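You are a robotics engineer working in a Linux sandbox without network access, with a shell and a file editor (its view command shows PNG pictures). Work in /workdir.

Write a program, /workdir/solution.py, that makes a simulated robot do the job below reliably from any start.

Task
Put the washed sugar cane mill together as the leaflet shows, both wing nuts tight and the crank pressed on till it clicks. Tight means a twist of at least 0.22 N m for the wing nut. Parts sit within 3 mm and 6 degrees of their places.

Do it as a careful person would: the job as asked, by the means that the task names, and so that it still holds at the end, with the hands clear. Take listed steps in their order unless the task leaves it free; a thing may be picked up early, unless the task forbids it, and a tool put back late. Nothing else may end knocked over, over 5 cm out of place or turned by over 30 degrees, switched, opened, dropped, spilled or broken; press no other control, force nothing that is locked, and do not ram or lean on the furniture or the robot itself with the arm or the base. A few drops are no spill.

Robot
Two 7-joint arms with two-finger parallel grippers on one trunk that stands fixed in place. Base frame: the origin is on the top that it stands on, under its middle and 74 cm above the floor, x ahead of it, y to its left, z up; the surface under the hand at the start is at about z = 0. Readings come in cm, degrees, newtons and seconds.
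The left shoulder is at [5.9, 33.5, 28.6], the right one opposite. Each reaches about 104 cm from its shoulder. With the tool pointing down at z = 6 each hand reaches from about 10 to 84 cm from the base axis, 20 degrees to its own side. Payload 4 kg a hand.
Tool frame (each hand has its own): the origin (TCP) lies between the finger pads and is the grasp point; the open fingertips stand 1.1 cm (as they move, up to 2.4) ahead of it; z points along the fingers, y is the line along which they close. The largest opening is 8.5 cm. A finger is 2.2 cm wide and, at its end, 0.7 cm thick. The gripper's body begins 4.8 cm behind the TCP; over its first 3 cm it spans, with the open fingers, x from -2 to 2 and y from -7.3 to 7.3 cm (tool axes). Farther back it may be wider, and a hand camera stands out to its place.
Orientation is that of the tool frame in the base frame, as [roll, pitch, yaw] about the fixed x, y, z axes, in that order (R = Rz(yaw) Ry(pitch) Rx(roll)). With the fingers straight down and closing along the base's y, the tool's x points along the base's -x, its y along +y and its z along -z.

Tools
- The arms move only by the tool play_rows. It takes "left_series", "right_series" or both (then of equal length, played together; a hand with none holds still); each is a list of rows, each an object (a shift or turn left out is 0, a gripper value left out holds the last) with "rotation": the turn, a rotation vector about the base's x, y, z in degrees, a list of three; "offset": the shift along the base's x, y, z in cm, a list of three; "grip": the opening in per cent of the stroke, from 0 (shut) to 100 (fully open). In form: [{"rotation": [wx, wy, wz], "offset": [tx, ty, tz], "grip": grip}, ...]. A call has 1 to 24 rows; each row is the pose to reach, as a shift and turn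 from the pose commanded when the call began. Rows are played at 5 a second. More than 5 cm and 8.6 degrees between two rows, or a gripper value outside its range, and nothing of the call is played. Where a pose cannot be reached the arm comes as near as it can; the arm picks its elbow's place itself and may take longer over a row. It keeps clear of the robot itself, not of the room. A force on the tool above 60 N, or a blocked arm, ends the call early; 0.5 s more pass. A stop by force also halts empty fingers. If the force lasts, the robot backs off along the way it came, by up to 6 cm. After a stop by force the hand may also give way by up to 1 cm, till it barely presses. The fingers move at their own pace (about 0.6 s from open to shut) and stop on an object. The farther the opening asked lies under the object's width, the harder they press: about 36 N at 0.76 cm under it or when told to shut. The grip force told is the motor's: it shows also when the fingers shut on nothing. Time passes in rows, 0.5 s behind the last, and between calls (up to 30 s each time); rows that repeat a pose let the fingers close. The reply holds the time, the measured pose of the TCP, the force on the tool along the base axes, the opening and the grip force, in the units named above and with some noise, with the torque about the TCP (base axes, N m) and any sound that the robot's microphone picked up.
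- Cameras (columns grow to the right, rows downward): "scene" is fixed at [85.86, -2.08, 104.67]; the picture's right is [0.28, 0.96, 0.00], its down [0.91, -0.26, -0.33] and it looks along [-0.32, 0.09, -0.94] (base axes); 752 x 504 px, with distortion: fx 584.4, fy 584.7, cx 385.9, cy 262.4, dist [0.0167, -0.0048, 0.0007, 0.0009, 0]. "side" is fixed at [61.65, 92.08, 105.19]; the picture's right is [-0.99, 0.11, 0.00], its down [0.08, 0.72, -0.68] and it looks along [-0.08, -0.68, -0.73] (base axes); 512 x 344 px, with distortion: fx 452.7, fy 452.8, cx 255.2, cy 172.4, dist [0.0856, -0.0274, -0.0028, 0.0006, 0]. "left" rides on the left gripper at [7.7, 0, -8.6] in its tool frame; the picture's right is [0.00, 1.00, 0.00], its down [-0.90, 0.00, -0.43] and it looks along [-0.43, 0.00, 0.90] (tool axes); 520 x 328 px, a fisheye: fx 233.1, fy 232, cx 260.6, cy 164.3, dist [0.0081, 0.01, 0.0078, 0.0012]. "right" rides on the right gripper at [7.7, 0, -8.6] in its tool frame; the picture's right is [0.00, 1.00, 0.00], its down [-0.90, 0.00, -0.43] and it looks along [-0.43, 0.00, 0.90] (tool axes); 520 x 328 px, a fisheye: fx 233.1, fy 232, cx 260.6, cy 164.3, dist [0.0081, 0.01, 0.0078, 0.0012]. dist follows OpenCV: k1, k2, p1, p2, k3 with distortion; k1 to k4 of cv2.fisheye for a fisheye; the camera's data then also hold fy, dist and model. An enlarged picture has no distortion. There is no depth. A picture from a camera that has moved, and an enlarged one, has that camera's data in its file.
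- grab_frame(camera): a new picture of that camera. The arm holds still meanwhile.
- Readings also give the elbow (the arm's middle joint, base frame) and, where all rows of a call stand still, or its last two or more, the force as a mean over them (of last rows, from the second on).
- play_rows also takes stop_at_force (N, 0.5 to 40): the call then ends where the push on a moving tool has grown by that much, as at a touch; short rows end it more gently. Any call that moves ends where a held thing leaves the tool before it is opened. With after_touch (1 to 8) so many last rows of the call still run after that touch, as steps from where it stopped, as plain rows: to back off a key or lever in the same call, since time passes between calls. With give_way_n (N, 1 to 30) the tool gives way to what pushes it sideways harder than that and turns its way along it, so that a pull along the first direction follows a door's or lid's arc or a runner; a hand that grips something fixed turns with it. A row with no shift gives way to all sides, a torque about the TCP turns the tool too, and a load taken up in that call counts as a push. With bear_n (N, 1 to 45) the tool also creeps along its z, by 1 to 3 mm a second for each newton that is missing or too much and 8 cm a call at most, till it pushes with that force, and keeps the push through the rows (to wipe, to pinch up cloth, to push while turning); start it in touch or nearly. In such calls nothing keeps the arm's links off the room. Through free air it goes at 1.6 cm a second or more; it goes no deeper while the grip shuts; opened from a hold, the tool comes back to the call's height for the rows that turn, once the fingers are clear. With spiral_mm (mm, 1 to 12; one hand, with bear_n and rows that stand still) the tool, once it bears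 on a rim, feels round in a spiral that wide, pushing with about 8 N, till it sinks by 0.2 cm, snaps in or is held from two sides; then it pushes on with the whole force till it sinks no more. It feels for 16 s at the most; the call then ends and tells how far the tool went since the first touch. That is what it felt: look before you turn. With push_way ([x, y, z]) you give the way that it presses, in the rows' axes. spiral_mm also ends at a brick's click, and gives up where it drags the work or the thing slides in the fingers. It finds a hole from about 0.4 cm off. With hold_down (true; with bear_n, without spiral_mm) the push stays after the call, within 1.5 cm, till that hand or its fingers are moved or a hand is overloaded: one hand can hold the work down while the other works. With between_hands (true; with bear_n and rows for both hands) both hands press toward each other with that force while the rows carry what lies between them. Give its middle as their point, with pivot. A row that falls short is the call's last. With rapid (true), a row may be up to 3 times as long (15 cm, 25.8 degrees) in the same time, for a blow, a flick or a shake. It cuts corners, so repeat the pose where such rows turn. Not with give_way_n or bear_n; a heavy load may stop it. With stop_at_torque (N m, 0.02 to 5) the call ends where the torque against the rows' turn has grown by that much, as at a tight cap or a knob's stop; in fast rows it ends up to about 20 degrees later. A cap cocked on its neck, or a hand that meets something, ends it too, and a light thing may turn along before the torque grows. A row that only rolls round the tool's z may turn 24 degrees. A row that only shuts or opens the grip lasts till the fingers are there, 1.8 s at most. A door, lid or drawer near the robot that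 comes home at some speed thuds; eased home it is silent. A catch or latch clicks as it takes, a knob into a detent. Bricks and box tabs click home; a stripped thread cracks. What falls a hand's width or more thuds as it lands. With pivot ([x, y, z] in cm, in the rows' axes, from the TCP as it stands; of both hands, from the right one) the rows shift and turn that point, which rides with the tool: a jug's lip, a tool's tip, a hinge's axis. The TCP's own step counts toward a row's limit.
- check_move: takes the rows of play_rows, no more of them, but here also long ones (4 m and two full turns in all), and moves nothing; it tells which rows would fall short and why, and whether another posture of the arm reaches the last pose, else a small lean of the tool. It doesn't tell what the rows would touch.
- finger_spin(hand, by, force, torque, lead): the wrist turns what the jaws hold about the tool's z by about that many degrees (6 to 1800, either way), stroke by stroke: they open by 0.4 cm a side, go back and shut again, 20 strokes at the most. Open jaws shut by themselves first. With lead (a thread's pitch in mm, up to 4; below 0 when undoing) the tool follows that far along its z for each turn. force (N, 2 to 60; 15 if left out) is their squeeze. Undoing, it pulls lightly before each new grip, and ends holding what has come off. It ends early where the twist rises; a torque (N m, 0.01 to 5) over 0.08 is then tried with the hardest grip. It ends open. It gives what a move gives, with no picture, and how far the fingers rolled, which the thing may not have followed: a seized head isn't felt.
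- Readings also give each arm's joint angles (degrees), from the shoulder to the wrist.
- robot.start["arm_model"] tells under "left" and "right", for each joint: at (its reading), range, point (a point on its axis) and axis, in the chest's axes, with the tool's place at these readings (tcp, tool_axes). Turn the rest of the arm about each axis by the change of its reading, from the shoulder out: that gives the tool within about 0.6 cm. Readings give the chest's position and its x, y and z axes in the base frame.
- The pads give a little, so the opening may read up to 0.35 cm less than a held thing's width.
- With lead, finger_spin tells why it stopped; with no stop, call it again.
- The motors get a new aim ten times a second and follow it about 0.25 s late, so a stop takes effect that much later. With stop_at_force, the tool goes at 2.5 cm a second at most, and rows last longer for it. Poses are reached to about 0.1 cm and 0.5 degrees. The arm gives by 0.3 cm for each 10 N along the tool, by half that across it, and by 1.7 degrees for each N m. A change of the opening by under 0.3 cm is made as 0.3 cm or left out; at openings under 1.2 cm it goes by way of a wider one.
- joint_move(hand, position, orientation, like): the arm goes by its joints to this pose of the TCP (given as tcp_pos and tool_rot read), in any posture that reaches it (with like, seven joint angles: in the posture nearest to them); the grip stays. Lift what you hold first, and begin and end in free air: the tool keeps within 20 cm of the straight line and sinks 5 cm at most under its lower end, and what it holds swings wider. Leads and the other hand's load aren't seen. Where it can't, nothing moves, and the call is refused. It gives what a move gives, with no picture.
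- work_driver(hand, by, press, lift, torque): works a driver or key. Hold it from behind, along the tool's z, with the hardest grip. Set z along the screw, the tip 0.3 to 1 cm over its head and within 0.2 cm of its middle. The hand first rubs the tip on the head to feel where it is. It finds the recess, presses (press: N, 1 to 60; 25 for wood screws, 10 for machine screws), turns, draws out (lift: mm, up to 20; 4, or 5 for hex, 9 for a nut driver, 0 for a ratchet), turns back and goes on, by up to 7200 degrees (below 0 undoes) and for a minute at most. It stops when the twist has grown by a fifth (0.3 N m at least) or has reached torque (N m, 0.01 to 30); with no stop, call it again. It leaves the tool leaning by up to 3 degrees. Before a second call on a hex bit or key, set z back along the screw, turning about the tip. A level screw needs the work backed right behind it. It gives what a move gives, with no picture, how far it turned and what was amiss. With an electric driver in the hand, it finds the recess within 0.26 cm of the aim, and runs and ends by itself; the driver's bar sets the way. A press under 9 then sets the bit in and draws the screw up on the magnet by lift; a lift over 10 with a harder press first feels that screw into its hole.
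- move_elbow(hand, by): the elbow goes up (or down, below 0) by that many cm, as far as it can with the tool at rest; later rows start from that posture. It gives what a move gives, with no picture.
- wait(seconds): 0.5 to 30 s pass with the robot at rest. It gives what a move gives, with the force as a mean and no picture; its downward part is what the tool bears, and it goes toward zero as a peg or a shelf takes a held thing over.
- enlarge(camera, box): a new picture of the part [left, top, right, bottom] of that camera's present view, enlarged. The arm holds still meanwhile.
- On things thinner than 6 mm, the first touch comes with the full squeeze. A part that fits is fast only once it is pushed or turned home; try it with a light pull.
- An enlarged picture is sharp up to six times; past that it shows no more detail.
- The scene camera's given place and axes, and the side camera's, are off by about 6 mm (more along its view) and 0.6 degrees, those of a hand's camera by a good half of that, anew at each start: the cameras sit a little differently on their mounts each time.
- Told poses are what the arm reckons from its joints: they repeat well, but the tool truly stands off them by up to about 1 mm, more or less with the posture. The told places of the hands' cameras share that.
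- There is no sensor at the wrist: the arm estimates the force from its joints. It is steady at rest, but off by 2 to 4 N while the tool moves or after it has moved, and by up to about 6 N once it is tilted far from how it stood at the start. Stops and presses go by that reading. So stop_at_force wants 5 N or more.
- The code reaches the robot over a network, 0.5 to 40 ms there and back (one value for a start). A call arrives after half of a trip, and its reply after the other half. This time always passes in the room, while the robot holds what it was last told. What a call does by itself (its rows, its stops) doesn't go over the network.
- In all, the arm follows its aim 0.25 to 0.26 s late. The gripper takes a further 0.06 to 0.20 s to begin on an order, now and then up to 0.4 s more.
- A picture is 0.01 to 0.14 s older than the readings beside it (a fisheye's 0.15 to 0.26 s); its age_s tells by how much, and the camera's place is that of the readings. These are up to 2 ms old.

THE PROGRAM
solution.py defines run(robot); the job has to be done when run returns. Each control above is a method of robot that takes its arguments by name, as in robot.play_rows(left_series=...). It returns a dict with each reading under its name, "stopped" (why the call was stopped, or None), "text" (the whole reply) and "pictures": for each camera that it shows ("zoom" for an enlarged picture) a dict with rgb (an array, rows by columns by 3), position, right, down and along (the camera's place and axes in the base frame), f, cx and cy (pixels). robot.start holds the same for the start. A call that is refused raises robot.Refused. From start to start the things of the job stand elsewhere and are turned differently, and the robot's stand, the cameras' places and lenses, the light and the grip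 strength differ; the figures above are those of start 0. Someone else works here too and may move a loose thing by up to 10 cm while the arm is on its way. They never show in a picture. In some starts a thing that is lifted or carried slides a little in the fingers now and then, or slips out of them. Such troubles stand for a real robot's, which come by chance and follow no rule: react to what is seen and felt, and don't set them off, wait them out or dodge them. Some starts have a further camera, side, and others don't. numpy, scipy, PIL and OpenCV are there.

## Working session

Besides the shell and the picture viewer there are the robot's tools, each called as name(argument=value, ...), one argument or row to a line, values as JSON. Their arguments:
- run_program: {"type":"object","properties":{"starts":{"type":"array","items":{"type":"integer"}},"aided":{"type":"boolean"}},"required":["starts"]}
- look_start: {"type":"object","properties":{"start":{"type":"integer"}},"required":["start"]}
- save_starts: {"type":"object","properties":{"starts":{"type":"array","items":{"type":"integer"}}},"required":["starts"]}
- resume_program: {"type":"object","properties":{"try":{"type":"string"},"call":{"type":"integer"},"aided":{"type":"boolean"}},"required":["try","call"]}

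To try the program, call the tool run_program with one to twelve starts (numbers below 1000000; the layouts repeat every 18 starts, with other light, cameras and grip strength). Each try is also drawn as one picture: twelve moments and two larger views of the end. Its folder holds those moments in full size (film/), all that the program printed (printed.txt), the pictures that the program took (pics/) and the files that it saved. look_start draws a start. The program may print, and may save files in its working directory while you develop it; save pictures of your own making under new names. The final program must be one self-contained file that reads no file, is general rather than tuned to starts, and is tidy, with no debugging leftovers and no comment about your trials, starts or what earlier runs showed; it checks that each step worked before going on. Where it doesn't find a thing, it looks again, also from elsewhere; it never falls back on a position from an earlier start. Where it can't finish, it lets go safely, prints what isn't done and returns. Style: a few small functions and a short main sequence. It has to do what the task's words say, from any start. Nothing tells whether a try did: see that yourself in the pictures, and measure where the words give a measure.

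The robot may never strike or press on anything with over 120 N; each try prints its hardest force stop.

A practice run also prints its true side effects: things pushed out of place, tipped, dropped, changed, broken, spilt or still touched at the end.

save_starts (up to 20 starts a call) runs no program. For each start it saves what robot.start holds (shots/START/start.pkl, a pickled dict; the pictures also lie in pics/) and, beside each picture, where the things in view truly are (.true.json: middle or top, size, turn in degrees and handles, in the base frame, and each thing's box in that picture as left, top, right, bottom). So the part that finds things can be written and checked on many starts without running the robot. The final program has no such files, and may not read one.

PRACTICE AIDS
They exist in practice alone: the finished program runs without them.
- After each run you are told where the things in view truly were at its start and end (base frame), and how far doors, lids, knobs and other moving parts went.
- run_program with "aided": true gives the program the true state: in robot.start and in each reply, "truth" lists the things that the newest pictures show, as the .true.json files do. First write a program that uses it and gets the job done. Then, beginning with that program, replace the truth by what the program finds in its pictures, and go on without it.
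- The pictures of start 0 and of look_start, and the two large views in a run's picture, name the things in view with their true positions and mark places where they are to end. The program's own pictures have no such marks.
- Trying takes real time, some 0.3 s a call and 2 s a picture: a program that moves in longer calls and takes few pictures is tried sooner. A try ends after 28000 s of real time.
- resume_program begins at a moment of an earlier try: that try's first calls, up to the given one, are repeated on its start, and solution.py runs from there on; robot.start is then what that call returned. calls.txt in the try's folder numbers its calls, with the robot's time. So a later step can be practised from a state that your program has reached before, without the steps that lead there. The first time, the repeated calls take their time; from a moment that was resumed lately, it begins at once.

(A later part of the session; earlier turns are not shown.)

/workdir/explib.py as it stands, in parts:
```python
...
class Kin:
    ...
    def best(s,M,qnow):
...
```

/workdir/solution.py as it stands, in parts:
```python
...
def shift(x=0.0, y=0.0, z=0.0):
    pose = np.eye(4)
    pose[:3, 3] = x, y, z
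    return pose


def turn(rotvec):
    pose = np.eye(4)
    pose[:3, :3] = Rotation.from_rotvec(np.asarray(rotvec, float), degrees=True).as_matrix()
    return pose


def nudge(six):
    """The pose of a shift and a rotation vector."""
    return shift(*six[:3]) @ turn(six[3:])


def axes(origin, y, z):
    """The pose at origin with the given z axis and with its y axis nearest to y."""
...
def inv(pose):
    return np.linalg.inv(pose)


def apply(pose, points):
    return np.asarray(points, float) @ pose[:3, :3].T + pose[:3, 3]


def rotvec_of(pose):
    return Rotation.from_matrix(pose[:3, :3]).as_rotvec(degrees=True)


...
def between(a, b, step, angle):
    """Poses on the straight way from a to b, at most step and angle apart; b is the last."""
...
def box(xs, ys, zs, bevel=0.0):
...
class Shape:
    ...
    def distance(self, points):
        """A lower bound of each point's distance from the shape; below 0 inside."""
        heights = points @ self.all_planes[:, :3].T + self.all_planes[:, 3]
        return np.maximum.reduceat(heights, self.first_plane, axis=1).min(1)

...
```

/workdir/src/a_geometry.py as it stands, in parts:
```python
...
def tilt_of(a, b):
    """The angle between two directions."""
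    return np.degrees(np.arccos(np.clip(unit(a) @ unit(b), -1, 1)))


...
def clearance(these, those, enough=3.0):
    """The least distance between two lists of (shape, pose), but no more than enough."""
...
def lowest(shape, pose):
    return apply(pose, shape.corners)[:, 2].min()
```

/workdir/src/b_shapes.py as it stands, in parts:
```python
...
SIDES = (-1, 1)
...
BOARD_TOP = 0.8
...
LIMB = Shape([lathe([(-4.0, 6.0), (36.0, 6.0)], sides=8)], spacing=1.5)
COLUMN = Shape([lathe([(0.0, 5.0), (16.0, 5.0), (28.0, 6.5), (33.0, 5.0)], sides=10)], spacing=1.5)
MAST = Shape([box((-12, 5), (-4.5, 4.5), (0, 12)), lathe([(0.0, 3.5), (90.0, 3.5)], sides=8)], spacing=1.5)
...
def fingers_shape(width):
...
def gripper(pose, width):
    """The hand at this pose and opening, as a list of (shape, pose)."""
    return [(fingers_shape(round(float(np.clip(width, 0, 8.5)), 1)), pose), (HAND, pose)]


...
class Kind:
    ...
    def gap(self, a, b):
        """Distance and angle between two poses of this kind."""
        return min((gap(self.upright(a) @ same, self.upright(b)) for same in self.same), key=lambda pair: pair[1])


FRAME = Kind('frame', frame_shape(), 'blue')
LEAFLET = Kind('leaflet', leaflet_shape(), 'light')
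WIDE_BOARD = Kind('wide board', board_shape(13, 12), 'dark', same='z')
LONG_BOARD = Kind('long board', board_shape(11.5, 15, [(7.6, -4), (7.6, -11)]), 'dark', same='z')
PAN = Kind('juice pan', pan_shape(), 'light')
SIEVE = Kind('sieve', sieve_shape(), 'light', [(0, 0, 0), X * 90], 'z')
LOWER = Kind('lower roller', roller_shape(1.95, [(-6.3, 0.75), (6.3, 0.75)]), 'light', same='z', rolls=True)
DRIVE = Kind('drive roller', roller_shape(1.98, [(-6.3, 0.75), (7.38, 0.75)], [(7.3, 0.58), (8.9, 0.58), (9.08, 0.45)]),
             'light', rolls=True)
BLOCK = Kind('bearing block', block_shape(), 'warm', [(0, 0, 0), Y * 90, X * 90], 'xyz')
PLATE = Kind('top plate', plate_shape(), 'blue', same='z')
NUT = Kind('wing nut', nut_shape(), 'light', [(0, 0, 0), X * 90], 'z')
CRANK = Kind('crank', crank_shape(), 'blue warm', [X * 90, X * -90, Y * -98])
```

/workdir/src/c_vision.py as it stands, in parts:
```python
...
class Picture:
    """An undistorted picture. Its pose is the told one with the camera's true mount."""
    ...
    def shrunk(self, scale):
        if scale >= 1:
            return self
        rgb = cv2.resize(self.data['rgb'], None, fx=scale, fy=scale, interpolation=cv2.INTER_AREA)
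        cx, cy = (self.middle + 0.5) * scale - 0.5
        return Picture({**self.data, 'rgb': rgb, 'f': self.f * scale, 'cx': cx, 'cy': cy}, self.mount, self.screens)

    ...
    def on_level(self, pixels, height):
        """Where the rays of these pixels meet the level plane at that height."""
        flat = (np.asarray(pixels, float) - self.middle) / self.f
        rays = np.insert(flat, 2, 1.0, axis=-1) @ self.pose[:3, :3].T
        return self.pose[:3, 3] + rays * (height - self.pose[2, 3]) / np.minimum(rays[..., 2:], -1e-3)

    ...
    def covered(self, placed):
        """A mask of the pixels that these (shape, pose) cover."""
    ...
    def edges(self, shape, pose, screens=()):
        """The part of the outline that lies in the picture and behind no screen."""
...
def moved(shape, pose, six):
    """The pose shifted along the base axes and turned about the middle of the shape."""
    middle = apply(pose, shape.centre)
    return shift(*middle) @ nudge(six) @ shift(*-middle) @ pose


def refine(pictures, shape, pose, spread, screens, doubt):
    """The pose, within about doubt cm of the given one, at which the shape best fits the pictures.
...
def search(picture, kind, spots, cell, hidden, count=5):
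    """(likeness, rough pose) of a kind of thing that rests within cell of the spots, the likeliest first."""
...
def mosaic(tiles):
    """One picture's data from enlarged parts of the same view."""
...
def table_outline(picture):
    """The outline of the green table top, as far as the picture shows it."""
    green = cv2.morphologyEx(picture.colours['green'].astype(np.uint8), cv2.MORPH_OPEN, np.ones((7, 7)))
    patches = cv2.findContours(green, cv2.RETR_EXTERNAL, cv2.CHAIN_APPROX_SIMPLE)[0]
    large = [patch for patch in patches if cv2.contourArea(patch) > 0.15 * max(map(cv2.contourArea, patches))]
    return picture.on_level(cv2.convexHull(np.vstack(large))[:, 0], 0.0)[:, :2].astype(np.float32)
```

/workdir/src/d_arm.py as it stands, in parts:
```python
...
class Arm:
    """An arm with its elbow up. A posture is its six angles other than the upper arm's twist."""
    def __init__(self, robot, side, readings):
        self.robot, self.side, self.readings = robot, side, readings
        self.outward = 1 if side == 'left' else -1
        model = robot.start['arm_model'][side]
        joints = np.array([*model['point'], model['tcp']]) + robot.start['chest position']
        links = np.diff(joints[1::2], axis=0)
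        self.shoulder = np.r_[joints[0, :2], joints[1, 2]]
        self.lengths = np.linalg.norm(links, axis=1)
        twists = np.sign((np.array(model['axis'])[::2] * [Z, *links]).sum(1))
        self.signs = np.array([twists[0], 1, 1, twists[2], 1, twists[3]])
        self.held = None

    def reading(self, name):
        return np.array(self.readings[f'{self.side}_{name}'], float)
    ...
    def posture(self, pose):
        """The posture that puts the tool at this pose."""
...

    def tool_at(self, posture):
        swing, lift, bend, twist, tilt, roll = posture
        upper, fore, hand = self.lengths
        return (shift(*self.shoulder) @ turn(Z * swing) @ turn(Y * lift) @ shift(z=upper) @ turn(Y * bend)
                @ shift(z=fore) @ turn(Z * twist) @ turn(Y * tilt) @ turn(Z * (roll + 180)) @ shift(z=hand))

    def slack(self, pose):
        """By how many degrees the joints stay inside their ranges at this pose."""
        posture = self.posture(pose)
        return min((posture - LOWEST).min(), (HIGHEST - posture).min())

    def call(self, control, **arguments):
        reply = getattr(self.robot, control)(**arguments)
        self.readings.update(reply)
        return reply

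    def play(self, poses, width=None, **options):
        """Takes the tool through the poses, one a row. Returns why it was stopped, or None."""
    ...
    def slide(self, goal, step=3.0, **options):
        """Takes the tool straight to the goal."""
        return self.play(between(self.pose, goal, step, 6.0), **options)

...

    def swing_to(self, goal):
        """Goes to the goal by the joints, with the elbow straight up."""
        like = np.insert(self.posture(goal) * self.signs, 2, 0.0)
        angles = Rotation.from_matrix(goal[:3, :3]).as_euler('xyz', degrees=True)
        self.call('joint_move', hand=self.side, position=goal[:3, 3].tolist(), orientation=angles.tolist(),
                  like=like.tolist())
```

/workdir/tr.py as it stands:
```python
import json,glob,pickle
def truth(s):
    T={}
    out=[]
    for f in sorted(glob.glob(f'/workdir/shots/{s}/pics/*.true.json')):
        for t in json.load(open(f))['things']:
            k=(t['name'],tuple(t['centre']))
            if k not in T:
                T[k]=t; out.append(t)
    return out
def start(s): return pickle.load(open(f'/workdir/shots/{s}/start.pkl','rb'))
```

View /tmp/a.png

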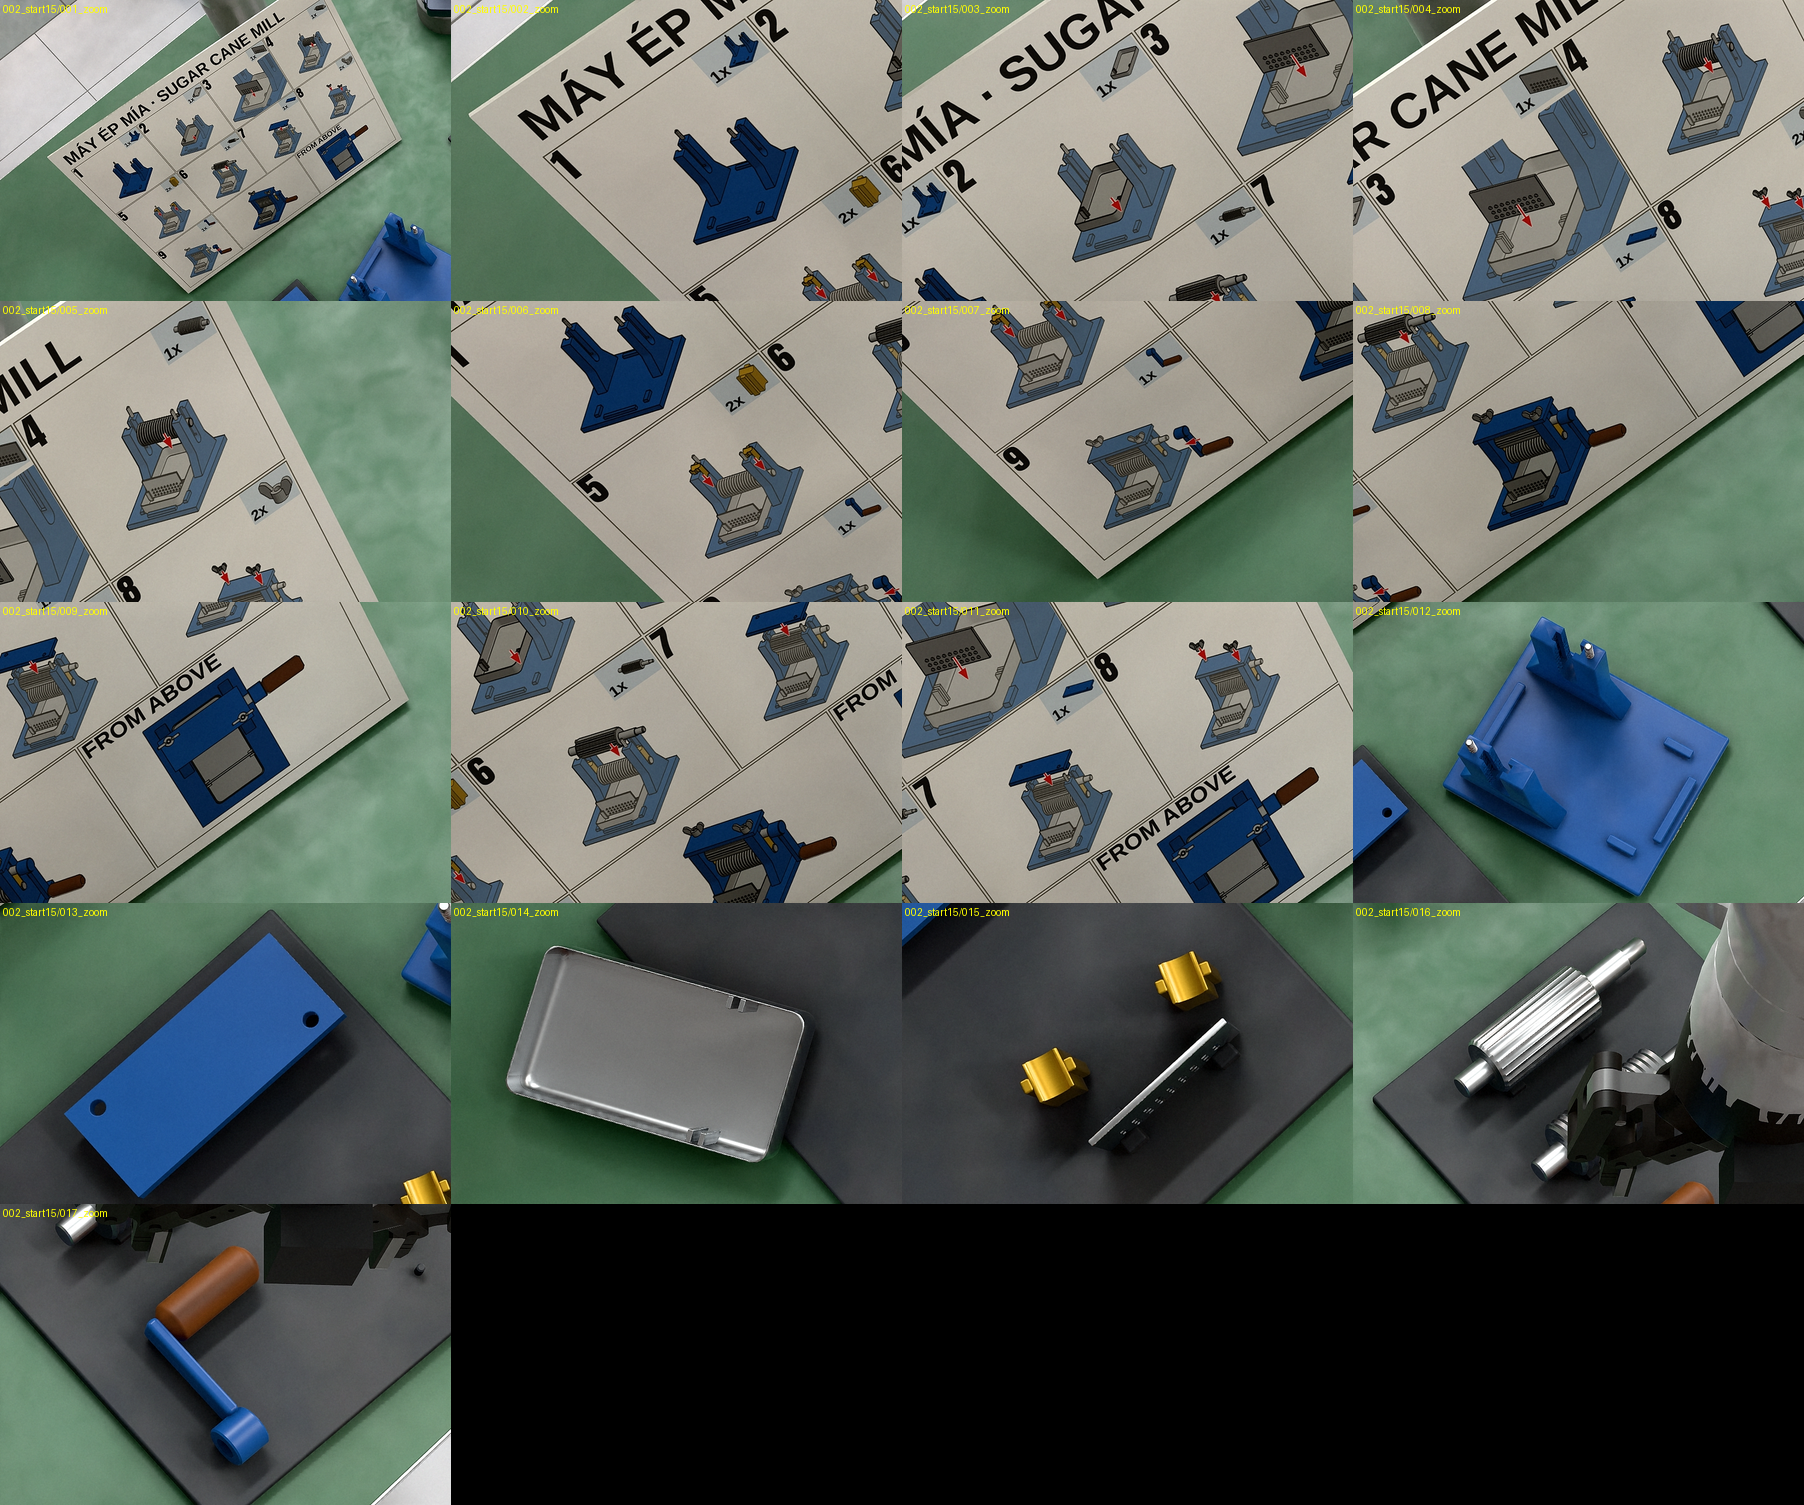

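```bash
cd /workdir && python3 - <<'E'
import tr,numpy as np
s=tr.start(4)
print({k:(v if k not in('pictures','text','arm_model') else '...') for k,v in s.items()})
print({k:(v if k!='rgb' else v.shape) for k,v in s['pictures']['left'].items()})
for i in range(18):
    T={t['name']:t for t in tr.truth(i)}
    f=T['blue mill frame']; l=T.get('cane mill leaflet'); c=T.get('mill crank'); p=T['juice pan']
    print(i,'frame',f['centre'][:2],f['yaw'],'leaf',l and (l['centre'][:2],l['yaw']),'crank',c and (c['centre'],c['yaw'],c['tilt']),'pan',p['centre'][:2],p['yaw'], tr.start(i)['pictures']['scene']['rgb'].shape, tr.start(i)['pictures']['left']['rgb'].shape)
E
head -30 runs/009_start24/calls.txt; cat runs/009_start24/printed.txt; tail -5 runs/004_start4/printed.txt
```

```text
{'stopped': None, 'text': '...', 'time_s': 0.0, 'left_tcp_pos': [43.0, 16.27, 28.58], 'left_tool_rot': [-180.0, 0.0, 179.9], 'left_wrist_force': [0.0, 0.0, 0.0], 'left_wrist_torque': [0.0, 0.0, 0.0], 'left_gripper_width': 8.5, 'left_gripper_force': 0.0, 'left_joint angles': [-6.6, 19.6, -42.1, 92.2, 13.5, 73.4, 142.3], 'left_elbow': [19.51, 35.29, 68.4], 'right_tcp_pos': [48.68, -24.25, 30.67], 'right_tool_rot': [-180.0, 0.1, 179.8], 'right_wrist_force': [0.0, 0.0, 0.0], 'right_wrist_torque': [0.0, 0.0, 0.0], 'right_gripper_width': 8.5, 'right_gripper_force': 0.1, 'right_joint angles': [-27.7, 30.4, -64.4, 83.6, 27.4, 83.0, 143.0], 'right_elbow': [24.02, -43.5, 65.19], 'chest position': [-0.0, -0.01, 28.58], 'chest axes': [[1.0, -0.0004, 0.0], [0.0004, 1.0, 0.0], [0.0, 0.0, 1.0]], 'pictures': '...', 'arm_model': '...'}
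{'position': array([35.27, 16.29, 37.25]), 'right': array([ 1.5e-03,  1.0e+00, -9.0e-04]), 'down': array([ 0.9027, -0.001 ,  0.4303]), 'along': array([ 0.4303, -0.0015, -0.9027]), 'f': 233.1, 'cx': 260.6, 'cy': 164.3, 'fy': 232.0, 'dist': array([0.0081, 0.01  , 0.0078, 0.0012]), 'model': 'fisheye', 'age_s': 0.173, 'rgb': (328, 520, 3)}
0 frame [46.1, -0.7] 117.0 leaf ([22.2, -19.2], 131.0) crank ([34.7, 20.3, 2.1], -131.0, 90) pan [74.0, -26.2] -133.0 (504, 752, 3) (328, 520, 3)
1 frame [50.2, -3.3] 69.0 leaf ([20.6, 4.1], 87.0) crank ([60.4, 22.2, 2.1], 175.0, 90) pan [53.4, -44.1] 177.0 (504, 752, 3) (328, 520, 3)
2 frame [46.6, -2.5] 128.0 leaf ([23.2, -23.1], 129.0) crank ([35.1, 23.3, 2.1], -134.0, 90) pan [73.1, -34.9] -59.0 (504, 752, 3) (328, 520, 3)
3 frame [46.4, -4.6] 164.0 leaf ([29.9, -30.0], 131.0) crank ([31.9, 23.7, 2.1], -121.0, 90) pan [78.6, -33.8] -177.0 (504, 752, 3) (328, 520, 3)
4 frame [52.2, -6.7] 102.0 leaf ([19.2, -6.0], 91.0) crank ([59.1, 22.3, 2.1], 180.0, 90) pan [50.5, -40.3] 90.0 (504, 752, 3) (328, 520, 3)
5 frame [49.2, 6.8] 99.0 leaf ([19.5, -1.0], 79.0) crank ([62.0, 30.7, 2.1], -177.0, 90) pan [50.5, -30.3] 90.0 (504, 752, 3) (328, 520, 3)
6 frame [45.8, -4.3] 127.0 leaf ([21.0, -21.6], 128.0) crank ([34.1, 18.6, 2.1], -139.0, 90) pan [74.7, -26.6] -41.0 (504, 752, 3) (328, 520, 3)
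7 frame [51.3, -4.7] 73.0 leaf ([21.5, -6.3], 93.0) crank ([60.2, 21.5, 2.1], -177.0, 90) pan [51.0, -47.6] -5.0 (504, 752, 3) (328, 520, 3)
8 frame [46.7, 9.7] 97.0 leaf ([15.7, -0.9], 90.0) crank ([54.1, 38.7, 2.1], 178.0, 90) pan [44.1, -35.1] 147.0 (504, 752, 3) (328, 520, 3)
9 frame [45.4, -4.1] 140.0 leaf ([23.6, -24.8], 134.0) crank ([34.4, 24.5, 2.1], -118.0, 90) pan [73.1, -33.7] 169.0 (504, 752, 3) (328, 520, 3)
10 frame [47.8, -3.9] 126.0 leaf ([26.2, -26.6], 133.0) crank ([35.1, 20.4, 2.1], -133.0, 90) pan [80.3, -25.0] -141.0 (504, 752, 3) (328, 520, 3)
11 frame [44.8, -1.8] 125.0 leaf ([26.5, -25.7], 131.0) crank ([37.2, 22.6, 2.1], -141.0, 90) pan [74.5, -29.3] -115.0 (504, 752, 3) (328, 520, 3)
12 frame [49.6, -1.3] 153.0 leaf ([27.9, -27.5], 129.0) crank ([33.1, 22.2, 2.1], -135.0, 90) pan [80.3, -29.3] -129.0 (504, 752, 3) (328, 520, 3)
13 frame [46.5, -3.4] 110.0 leaf ([23.4, -24.4], 138.0) crank ([37.2, 21.5, 2.1], -143.0, 90) pan [79.0, -22.4] -22.0 (504, 752, 3) (328, 520, 3)
14 frame [45.5, 0.8] 112.0 leaf ([16.5, 5.6], 88.0) crank ([56.9, 27.4, 2.1], -177.0, 90) pan [41.6, -40.6] -47.0 (504, 752, 3) (328, 520, 3)
15 frame [49.2, -3.5] 152.0 leaf ([30.2, -28.8], 130.0) crank ([36.0, 21.8, 2.1], -138.0, 90) pan [73.5, -35.5] 167.0 (504, 752, 3) (328, 520, 3)
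16 frame [51.9, 2.8] 109.0 leaf ([19.9, 2.1], 80.0) crank ([58.4, 33.0, 2.1], 174.0, 90) pan [58.8, -33.5] -130.0 (504, 752, 3) (328, 520, 3)
17 frame [49.1, -1.3] 126.0 leaf ([27.6, -28.0], 143.0) crank ([35.4, 23.1, 2.1], -126.0, 90) pan [77.4, -31.1] 146.0 (504, 752, 3) (328, 520, 3)
1 0.9 s play_rows
2 8.9 s joint_move
3 10.0 s play_rows
4 17.6 s joint_move
5 17.6 s grab_frame
6 17.6 s enlarge
7 17.6 s enlarge
8 17.7 s enlarge
9 17.7 s enlarge
10 17.7 s enlarge
11 17.7 s enlarge
12 17.7 s enlarge
13 17.8 s enlarge
14 17.8 s enlarge
15 21.2 s play_rows
16 21.2 s enlarge
17 23.0 s play_rows
18 23.0 s enlarge
19 24.9 s play_rows
20 28.4 s play_rows
21 28.4 s enlarge
22 30.1 s play_rows
23 30.1 s enlarge
24 32.1 s play_rows
real 32.238924503326416
no ik frame 140 50
uprightL 102 89 [  2.  33. -35. 105.  -3.  29.  51.] [  0.   33.6 -37.9 104.9   0.6  29.   47.6] None [47.   0.9 16.4]
uprightL 102 40 [ -8.  58. -11. 124.  79. -67.   4.] [-11.1  59.1 -15.3 124.2  79.2 -63.    4.8] None [46.5  3.4 12.2]
uprightL 60 55 [ -4.  61. -22.  75. -38.  75. 129.] [ -4.9  61.1 -23.7  75.2 -36.8  74.1 128.3] None [50.4  2.4 13.7]
no ik uprightL 140 55
```

```bash
cd /workdir && python3 - <<'E'
import re
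p='src/d_arm.py'; s=open(p).read()
s=s.replace("""        self.held = None

""","""        self.lens = {**robot.start['pictures'][side]}
        self.camera = inv(self.pose) @ axes(self.lens['position'], self.lens['down'], self.lens['along'])
        self.mount = np.eye(4)
        self.held = self.in_hand = None

""")
s=s.replace('''    def tool_at(self, posture):
        swing, lift, bend, twist, tilt, roll = posture
        upper, fore, hand = self.lengths
        return (shift(*self.shoulder) @ turn(Z * swing) @ turn(Y * lift) @ shift(z=upper) @ turn(Y * bend)
                @ shift(z=fore) @ turn(Z * twist) @ turn(Y * tilt) @ turn(Z * (roll + 180)) @ shift(z=hand))
''','''    def links(self, posture):
        """The poses of the upper arm, the forearm and the tool."""
        swing, lift, bend, twist, tilt, roll = posture
        upper = shift(*self.shoulder) @ turn(Z * swing) @ turn(Y * lift)
        fore = upper @ shift(z=self.lengths[0]) @ turn(Y * bend)
        wrist = fore @ shift(z=self.lengths[1]) @ turn(Z * twist) @ turn(Y * tilt) @ turn(Z * (roll + 180))
        return upper, fore, wrist @ shift(z=self.lengths[2])

    def body(self, pose, width):
        """The arm, and what it holds, as a list of (shape, pose)."""
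        held = [(self.held.shape, pose @ self.in_hand)] if self.held else []
        return [*gripper(pose, width), *((LIMB, link) for link in self.links(self.posture(pose))[:2]), *held]

    def sweep(self, start, goal, step, angle):
        """The tool's poses, at most step and angle apart, while the joints go evenly from start to goal."""
        first, last, count = self.posture(start), self.posture(goal), 1
        while True:
            poses = [self.links(posture)[2] for posture in np.linspace(first, last, count + 1)]
            excess = (np.array([gap(a, b) for a, b in zip(poses, poses[1:])]) / (step, angle)).max()
            if excess <= 1:
                return poses[1:]
            count = int(count * excess) + 1
''')
s=s.replace('''    def swing_to(self, goal):''','''    def look(self, points):
        """An enlarged picture, from the hand's camera, of the place that the points span."""
        self.call('wait', seconds=0.5)
        lens, size = self.lens, np.array(self.lens['rgb'].shape[1::-1])
        matrix = np.array([[lens['f'], 0, lens['cx']], [0, lens['fy'], lens['cy']], [0, 0, 1]])
        local = apply(inv(self.pose @ self.camera), points)
        flat = local[:, :2] / np.maximum(local[:, 2:], 0.5)
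        pixels = cv2.fisheye.distortPoints(flat[None], matrix, np.array(lens['dist']))[0].clip(0, size)
        half = np.clip(np.ptp(pixels, axis=0).max() / 2 + 5, size[0] / 12, size[1] / 2 - 2)
        middle = np.clip((pixels.min(0) + pixels.max(0)) / 2, half, size - half)
        zoom = self.robot.enlarge(camera=self.side, box=[*map(float, middle - half), *map(float, middle + half)])
        return Picture(zoom['pictures']['zoom'], self.mount, gripper(self.pose, self.width))

    def swing_to(self, goal):''')
open(p,'w').write(s)
E
cat > src/e_bench.py <<'E'
# ---------------------------------------------------------------- what stands where, and getting about

DOWN = axes((0, 0, 0), -Y, -Z)
CUBE = box(SIDES, SIDES, SIDES)


class Trouble(Exception):
    """Something didn't go as it should."""


class Thing:
    """A thing on the table, or, once it has a seat, a part that sits in the frame."""

    def __init__(self, kind, pose):
        self.kind, self.shape, self.pose, self.seat = kind, kind.shape, pose, None

    @property
    def middle(self):
        return self.kind.middle(self.pose)

    @property
    def corners(self):
        return apply(self.pose, self.shape.corners)


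class Bench:
    """The robot's arms and what it knows of the table."""

    def __init__(self, robot):
        self.robot, self.things, self.frame, self.table = robot, [], None, None
        readings = dict(robot.start)
        self.left, self.right = self.arms = [Arm(robot, side, readings) for side in ('left', 'right')]
        self.scene_mount = np.eye(4)
        self.fixtures = [(MAST, np.eye(4))] + [(COLUMN, shift(*arm.shoulder[:2])) for arm in self.arms]

    def all_of(self, *kinds):
        return [thing for thing in self.things if thing.kind in kinds]

    def placed(self, *but):
        """The things that no hand holds, as a list of (shape, pose)."""
        but = (*but, *(arm.held for arm in self.arms))
        return [(thing.shape, thing.pose) for thing in self.things if thing not in but]

    def set_frame(self, pose):
        self.frame.pose = pose
        for thing in self.things:
            thing.pose = thing.pose if thing.seat is None else pose @ thing.seat

    def other(self, arm):
        return self.right if arm is self.left else self.left

    def nearest_arm(self, point):
        return min(self.arms, key=lambda arm: np.linalg.norm((point - arm.shoulder)[:2]))

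    def from_edge(self, point):
        """How far inside the table's outline a point lies."""
        return cv2.pointPolygonTest(self.table, (float(point[0]), float(point[1])), True)

    def level(self, point):
        """The height of the table or board under a point."""
        return max([0.0] + [BOARD_TOP for board in self.all_of(*BOARDS)
                            if board.shape.distance(apply(inv(board.pose), [[*point[:2], BOARD_TOP / 2]]))[0] < 0])

    def room(self, arm, pose, width, enough, *but):
        """How far the arm at this pose keeps from everything, but no more than enough."""
        body, other = arm.body(pose, width), self.other(arm)
        spare = clearance(body, other.body(other.pose, other.width), enough + 3) - 3
        return min(spare, clearance(body[:3:2][:1] + body[1:2] + body[3:], self.fixtures, enough),
                   clearance(body, self.placed(*but), enough), *(lowest(*piece) for piece in body))


def raised(pose, height):
    return shift(z=max(0.0, height - pose[2, 3])) @ pose


def route(bench, arm, start, goal):
    """Two corners of a free way up, across and down from start to goal; None if there is none."""
    for height in (0, 14, 21, 28, 36, 44):
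        up, over = raised(start, height), raised(goal, height)
        if min(arm.slack(up), arm.slack(over)) < min(0, arm.slack(start)) - 1:
            continue
        rising, sinking = between(start, up, 3, 9), between(goal, over, 3, 9)
        margins = [min(2.0, bench.room(arm, pose, arm.width, 2.5) - 0.4) for pose in (start, goal)]
        checks = [(arm.sweep(up, over, 3, 12), max(0.5, min(margins)) if height == 0 else 2.0),
                  (rising, min(margins[0], 0.8)), (sinking, min(margins[1], 0.8))]
        if all(bench.room(arm, pose, arm.width, max(margin, 0) + 0.1) >= margin
               for poses, margin in checks for pose in poses):
            return up, over
    return None


def travel(bench, arm, goal):
    """Takes the hand through free air to the goal, after the other arm has made way."""
    other = bench.other(arm)
    if not other.held and clearance(arm.body(goal, 8.5), other.body(other.pose, 8.5), 15) < 15:
        park(bench, other)
    corners = route(bench, arm, arm.pose, goal)
    if corners is None:
        raise Trouble(f'the {arm.side} arm has no free way')
    step, angle = (3.5, 7.0) if arm.held else (7.0, 18.0)
    up, over = corners
    poses = [*between(arm.pose, up, step, angle), up, *arm.sweep(up, over, step, angle), over,
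             *between(over, goal, step, angle)]
    if arm.play(poses, rapid=not arm.held) or arm.slide(goal) or gap(arm.pose, goal)[0] > 1:
        raise Trouble(f'the {arm.side} arm was stopped on its way')


def parking(arm):
    return shift(22, arm.outward * 62, 38) @ turn(Z * arm.outward * 60) @ turn(Z * 180) @ DOWN


def park(bench, arm):
    if gap(arm.pose, parking(arm))[0] > 2:
        travel(bench, arm, parking(arm))


# ---------------------------------------------------------------- finding the things

def scene_picture(bench):
    """A sharp picture of the whole table."""
    height, width = bench.robot.start['pictures']['scene']['rgb'].shape[:2]
    boxes = [[max(0, i * width / 3 - 4), max(0, j * height / 3 - 3),
              min(width, (i + 1) * width / 3 + 4), min(height, (j + 1) * height / 3 + 3)]
             for i in range(3) for j in range(3)]
    tiles = [bench.robot.enlarge(camera='scene', box=part)['pictures']['zoom'] for part in boxes]
    return Picture(mosaic(tiles), bench.scene_mount, bench.fixtures)


def sightings(bench, picture, kind, spots, cell, *but):
    """(merit, share of edges confirmed, pose) of what looks like this kind near the spots, the best first."""
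    others = [(thing.shape, thing.pose) for thing in bench.things
              if thing not in but and (thing.kind not in BOARDS or kind in BOARDS)]
    table = np.zeros(picture.size[::-1], np.uint8)
    hidden = cv2.dilate(picture.covered(others + picture.screens), np.ones((9, 9))) > 0
    ground = picture.on_level(np.indices(hidden.shape)[::-1, ::8, ::8].transpose(1, 2, 0), 0.0)
    beyond = np.array([[bench.from_edge(point) < 0.5 for point in row] for row in ground], np.uint8)
    hidden |= cv2.resize(beyond, hidden.shape[::-1], interpolation=cv2.INTER_NEAREST) > 0
    found = []
    for likeness, pose in search(picture, kind, spots, cell, hidden):
        middle, eye = kind.middle(pose), picture.pose[:3, 3]
        rise = bench.level(middle) - lowest(kind.shape, pose) if kind not in BOARDS else 0
        pose = shift(*(eye - middle) * rise / (eye - middle)[2]) @ pose
        pose, share = refine([picture], kind.shape, pose, [1, 1, 0.1, 2, 2, 5], others, kind.shape.radius / 8)
        found.append((2 * share + likeness, share, pose))
    return sorted(found, key=lambda sighting: -sighting[0])


def table_spots(bench):
    return [np.array([x, y, 0.0]) for x in range(14, 100, 16) for y in range(-64, 70, 16) if bench.from_edge((x, y)) > -8]


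def add_best(bench, picture, kind):
    """Notes the thing of this kind that the picture shows best."""
    seen = [pose for _, _, pose in sightings(bench, picture, kind, table_spots(bench), 10)]
    if kind is LEAFLET:
        seen = [pose for pose in seen if (bench.frame.pose - pose)[:3, 3] @ pose[:3, 1] < 0]
    bench.things += [Thing(kind, pose) for pose in seen[:1]]


def viewpoints(bench, arm, target, distance, leans=(25, 5, -15)):
    """Free poses of the hand from which its camera looks at the target, the handiest first."""
    now, poses = arm.posture(arm.pose), []
    for yaw, lean in itertools.product(range(0, 360, 20), leans):
        tool = turn(Z * yaw) @ DOWN @ turn(Y * lean)
        poses.append(shift(*target - apply(tool @ arm.camera, [0, -0.15 * distance, distance])) @ tool)
    poses = [pose for pose in poses if arm.slack(pose) > 8]
    poses.sort(key=lambda pose: np.linalg.norm(arm.posture(pose) * [0, 0, 0, 1, 0, 0.5]) + 0.3 * np.linalg.norm(arm.posture(pose) - now))
    return (pose for pose in poses if clearance(arm.body(pose, 8.5)[:2], bench.placed() + bench.fixtures, 3) >= 3)


def calibrate(bench, arm):
    """Looks at the frame from several sides to learn how the hand's camera truly sits, and where the frame is."""
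    frame, pictures = bench.frame, []
    views = list(viewpoints(bench, arm, frame.middle, 27, (25, 0, -20)))
    chosen = views[:1]
    for _ in range(3):
        chosen.append(max(views, key=lambda view: min(gap(view, other)[1] for other in chosen)
                          - 0.5 * abs(arm.posture(view)[3])))
    for view in sorted(chosen, key=lambda view: arm.posture(view)[5]):
        travel(bench, arm, view)
        pictures.append(arm.look(frame.corners))
    rough = refine(pictures, frame.shape, frame.pose, [2, 2, 0.01, 0.01, 0.01, 4], [], 2.5)[0]
    numbers = 0.0
    for scale in (0.3, 0.6, 1.0):
        small = [picture.shrunk(scale) for picture in pictures]
        numbers, shares = fit(lambda n: [(p, p.told @ nudge(n[6:]), frame.shape, moved(frame.shape, rough, n[:6]), [])
                                         for p in small],
                              [1, 1, 0.01, 0.01, 0.01, 2, 0.4, 0.4, 0.6, 0.4, 0.4, 0.4], (5, 4, 3, 2), numbers)
    if min(shares) < 0.25:
        raise Trouble('the frame is not where it seemed to be')
    arm.mount = nudge(numbers[6:])
    bench.set_frame(moved(frame.shape, rough, numbers[:6]))


def survey(bench):
    """Finds everything on the table and gets the cameras to agree."""
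    for arm in bench.arms:
        arm.slide(raised(arm.pose, 40), 4.5)
        arm.swing_to(parking(arm))
    picture = scene_picture(bench)
    bench.table = table_outline(picture)
    add_best(bench, picture, FRAME)
    bench.frame = bench.things[0]
    add_best(bench, picture, LEAFLET)
    told = bench.frame.middle
    for arm in bench.arms:
        calibrate(bench, arm)
        park(bench, arm)
    picture.mount = bench.scene_mount = inv(picture.told) @ shift(*(bench.frame.middle - told) * [1, 1, 0]) @ picture.told
    for kind in (LONG_BOARD, WIDE_BOARD, PLATE, CRANK, BLOCK, BLOCK, PAN, DRIVE, LOWER, NUT, NUT, SIEVE):
        add_best(bench, picture, kind)
E
cat >> src/b_shapes.py <<'E'
BOARDS = (WIDE_BOARD, LONG_BOARD)
E
cat > dev_tail.py <<'E'


# ================================================================ DEV HARNESS
import pickle, time, sys, io, os, base64, traceback, zlib
DEV = dict(n=0, fig=0, t0=time.time(), truth={})
_G = globals()
class _P(pickle.Pickler):
    def persistent_id(self, o):
        if isinstance(o, Kind): return ('kind', [k for k, v in _G.items() if v is o][0])
        if isinstance(o, Shape):
            for k, v in _G.items():
                if v is o: return ('shape', k)
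                if isinstance(v, Kind) and v.shape is o: return ('kshape', k)
            return ('fingers', round(float(o.solids[1][:, 1].min() * 2), 1))
        if isinstance(o, Proxy): return ('robot', '')
        if isinstance(o, Picture): return ('pic', (o.data, o.mount, o.screens))
class _U(pickle.Unpickler):
    def persistent_load(self, p):
        t, k = p
        if t in ('kind', 'shape'): return _G[k]
        if t == 'kshape': return _G[k].shape
        if t == 'fingers': return fingers_shape(k)
        if t == 'pic': return Picture(*k)
        return DEV.get('robot')
    def find_class(self, m, n):
        return _G[n] if n in ('Bench', 'Arm', 'Thing', 'Grip') else super().find_class(m, n)
def dumps(o):
    b = io.BytesIO(); _P(b).dump(o); return b.getvalue()
def loads(b): return _U(io.BytesIO(b)).load()
def say(*a): print(f"[{DEV['n']} {time.time()-DEV['t0']:.0f}s]", *a, flush=True)
def six(p): return np.r_[p[:3, 3].round(2), rotvec_of(p).round(1)].tolist()
class Proxy:
    def __init__(self, robot):
        self.r, self.start, self.Refused = robot, robot.start, robot.Refused
        self.note(robot.start)
    def note(self, r):
        for t in r.get('truth') or []: DEV['truth'].setdefault(t['name'], {})[tuple(t['centre'])] = (DEV['n'], t)
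    def __getattr__(self, name):
        def f(**k):
            try: r = getattr(self.r, name)(**k)
            except self.Refused as e:
                say('REFUSED', name, e); raise
            DEV['n'] += 1; self.note(r)
            extra = [l for l in r['text'].split('\n') if l and not l.startswith(('left_', 'right_', 'time_s', 'chest', 'truth'))] if name not in ('enlarge', 'grab_frame') else []
            if r['stopped'] or extra: say('   ', name, r['stopped'], '|', ' '.join(extra)[:400])
            return r
        return f
def dev_overlay(pic, items):
    im = np.ascontiguousarray(pic.data['rgb'].copy())
    for shape, pose, screens in items:
        for p in pic.edges(shape, pose, screens)[1]:
            u, v = p.round().astype(int); im[v, u] = (255, 0, 0)
    return im
def dev_save(tag, ims):
    DEV['fig'] += 1
    cv2.imwrite(f"d{DEV['n']:04d}_{DEV['fig']:03d}_{tag}.jpg", np.hstack(ims)[..., ::-1], [cv2.IMWRITE_JPEG_QUALITY, 92])
def dev_truth(thing):
    names = [n for n in DEV['truth'] if thing.kind.name.split()[-1] in n and thing.kind.name.split()[0] in n]
    c = [v for n in names for v in DEV['truth'][n].values()]
    if not c: return ''
    n, t = min(c, key=lambda v: np.linalg.norm(thing.middle - v[1]['centre']))
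    return f"err {(thing.middle - t['centre']).round(2).tolist()} yaw {np.degrees(np.arctan2(thing.pose[1,0],thing.pose[0,0])):.1f}/{t['yaw']} tilt {tilt_of(thing.pose[:3,2],Z):.1f}/{t['tilt']} (call {n})"
def checkpoint(bench, tag):
    open(f"ck_{DEV['n']:04d}_{tag}.pkl", 'wb').write(dumps((bench, {k: v for k, v in bench.robot.start.items()}, DEV['n'])))
    say('CHECKPOINT', tag)
def restore(robot, blob):
    DEV['robot'] = robot
    now = robot.start
    bench, start, DEV['n'] = loads(zlib.decompress(base64.b64decode(blob)))
    robot.start = start
    return bench
def watch(name, after=None, before=None):
    if name not in _G: return
    f = _G[name]
    def g(*a, **k):
        if before: before(*a, **k)
        r = f(*a, **k)
        if after: after(r, *a, **k)
        return r
    _G[name] = g
E
cat > build.py <<'E'
"""build.py final | build.py dev MAIN.py [checkpoint.pkl]"""
import glob,sys,base64,zlib
src='\n\n'.join(open(f).read().rstrip('\n')+'\n' for f in sorted(glob.glob('/workdir/src/[a-z]_*.py')))
if sys.argv[1]=='dev':
    src+=open('/workdir/dev_tail.py').read()+open('/workdir/dev_watch.py').read()
    src+='\nBLOB = %r\n'%(base64.b64encode(zlib.compress(open(sys.argv[3],'rb').read())) if len(sys.argv)>3 else None)
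    src+=open(sys.argv[2]).read()
    src+='''
def run(robot):
    robot = DEV['robot'] = Proxy(robot)
    bench = restore(robot, BLOB) if BLOB else Bench(robot)
    try: dev_main(bench)
    except Exception: traceback.print_exc(file=sys.stdout)
    checkpoint(bench, 'end'); say('cpu', time.process_time())
'''
open('/workdir/solution.py','w').write(src); compile(src,'solution.py','exec'); print(len(src.split('\n')),'lines')
E
cat > dev_watch.py <<'E'
watch('calibrate', lambda r, bench, arm: say('calibrated', arm.side, six(arm.mount), dev_truth(bench.frame)))
_fit = fit
def fit(scene, spread, reaches, start=0.0):
    r = _fit(scene, spread, reaches, start)
    DEV['last'] = (scene, r)
    return r
def show_last(tag):
    scene, (numbers, shares) = DEV['last']
    ims = {}
    for pic, cam, shape, pose, screens in scene(numbers):
        ims.setdefault(id(pic), (pic, []))[1].append((shape, pic.pose @ inv(cam) @ pose, screens))
    ims = [dev_overlay(*v) for v in ims.values()]
    h = max(i.shape[0] for i in ims)
    dev_save(tag, [np.pad(i, ((0, h - i.shape[0]), (0, 0), (0, 0))) for i in ims])
    return np.round(shares, 2).tolist()
watch('calibrate', lambda r, bench, arm: say('   shares', show_last('cal')))
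watch('sightings', lambda r, bench, picture, kind, *a: say('sightings', kind.name, [(round(float(m), 2), round(float(s), 2)) for m, s, p in r], dev_truth(Thing(kind, r[0][2])) if r else ''))
E
cat > /tmp/m.py <<'E'
def dev_main(bench):
    survey(bench)
    checkpoint(bench,'survey')
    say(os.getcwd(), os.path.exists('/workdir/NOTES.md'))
E
python3 build.py dev /tmp/m.py
```

```text
1070 lines
```

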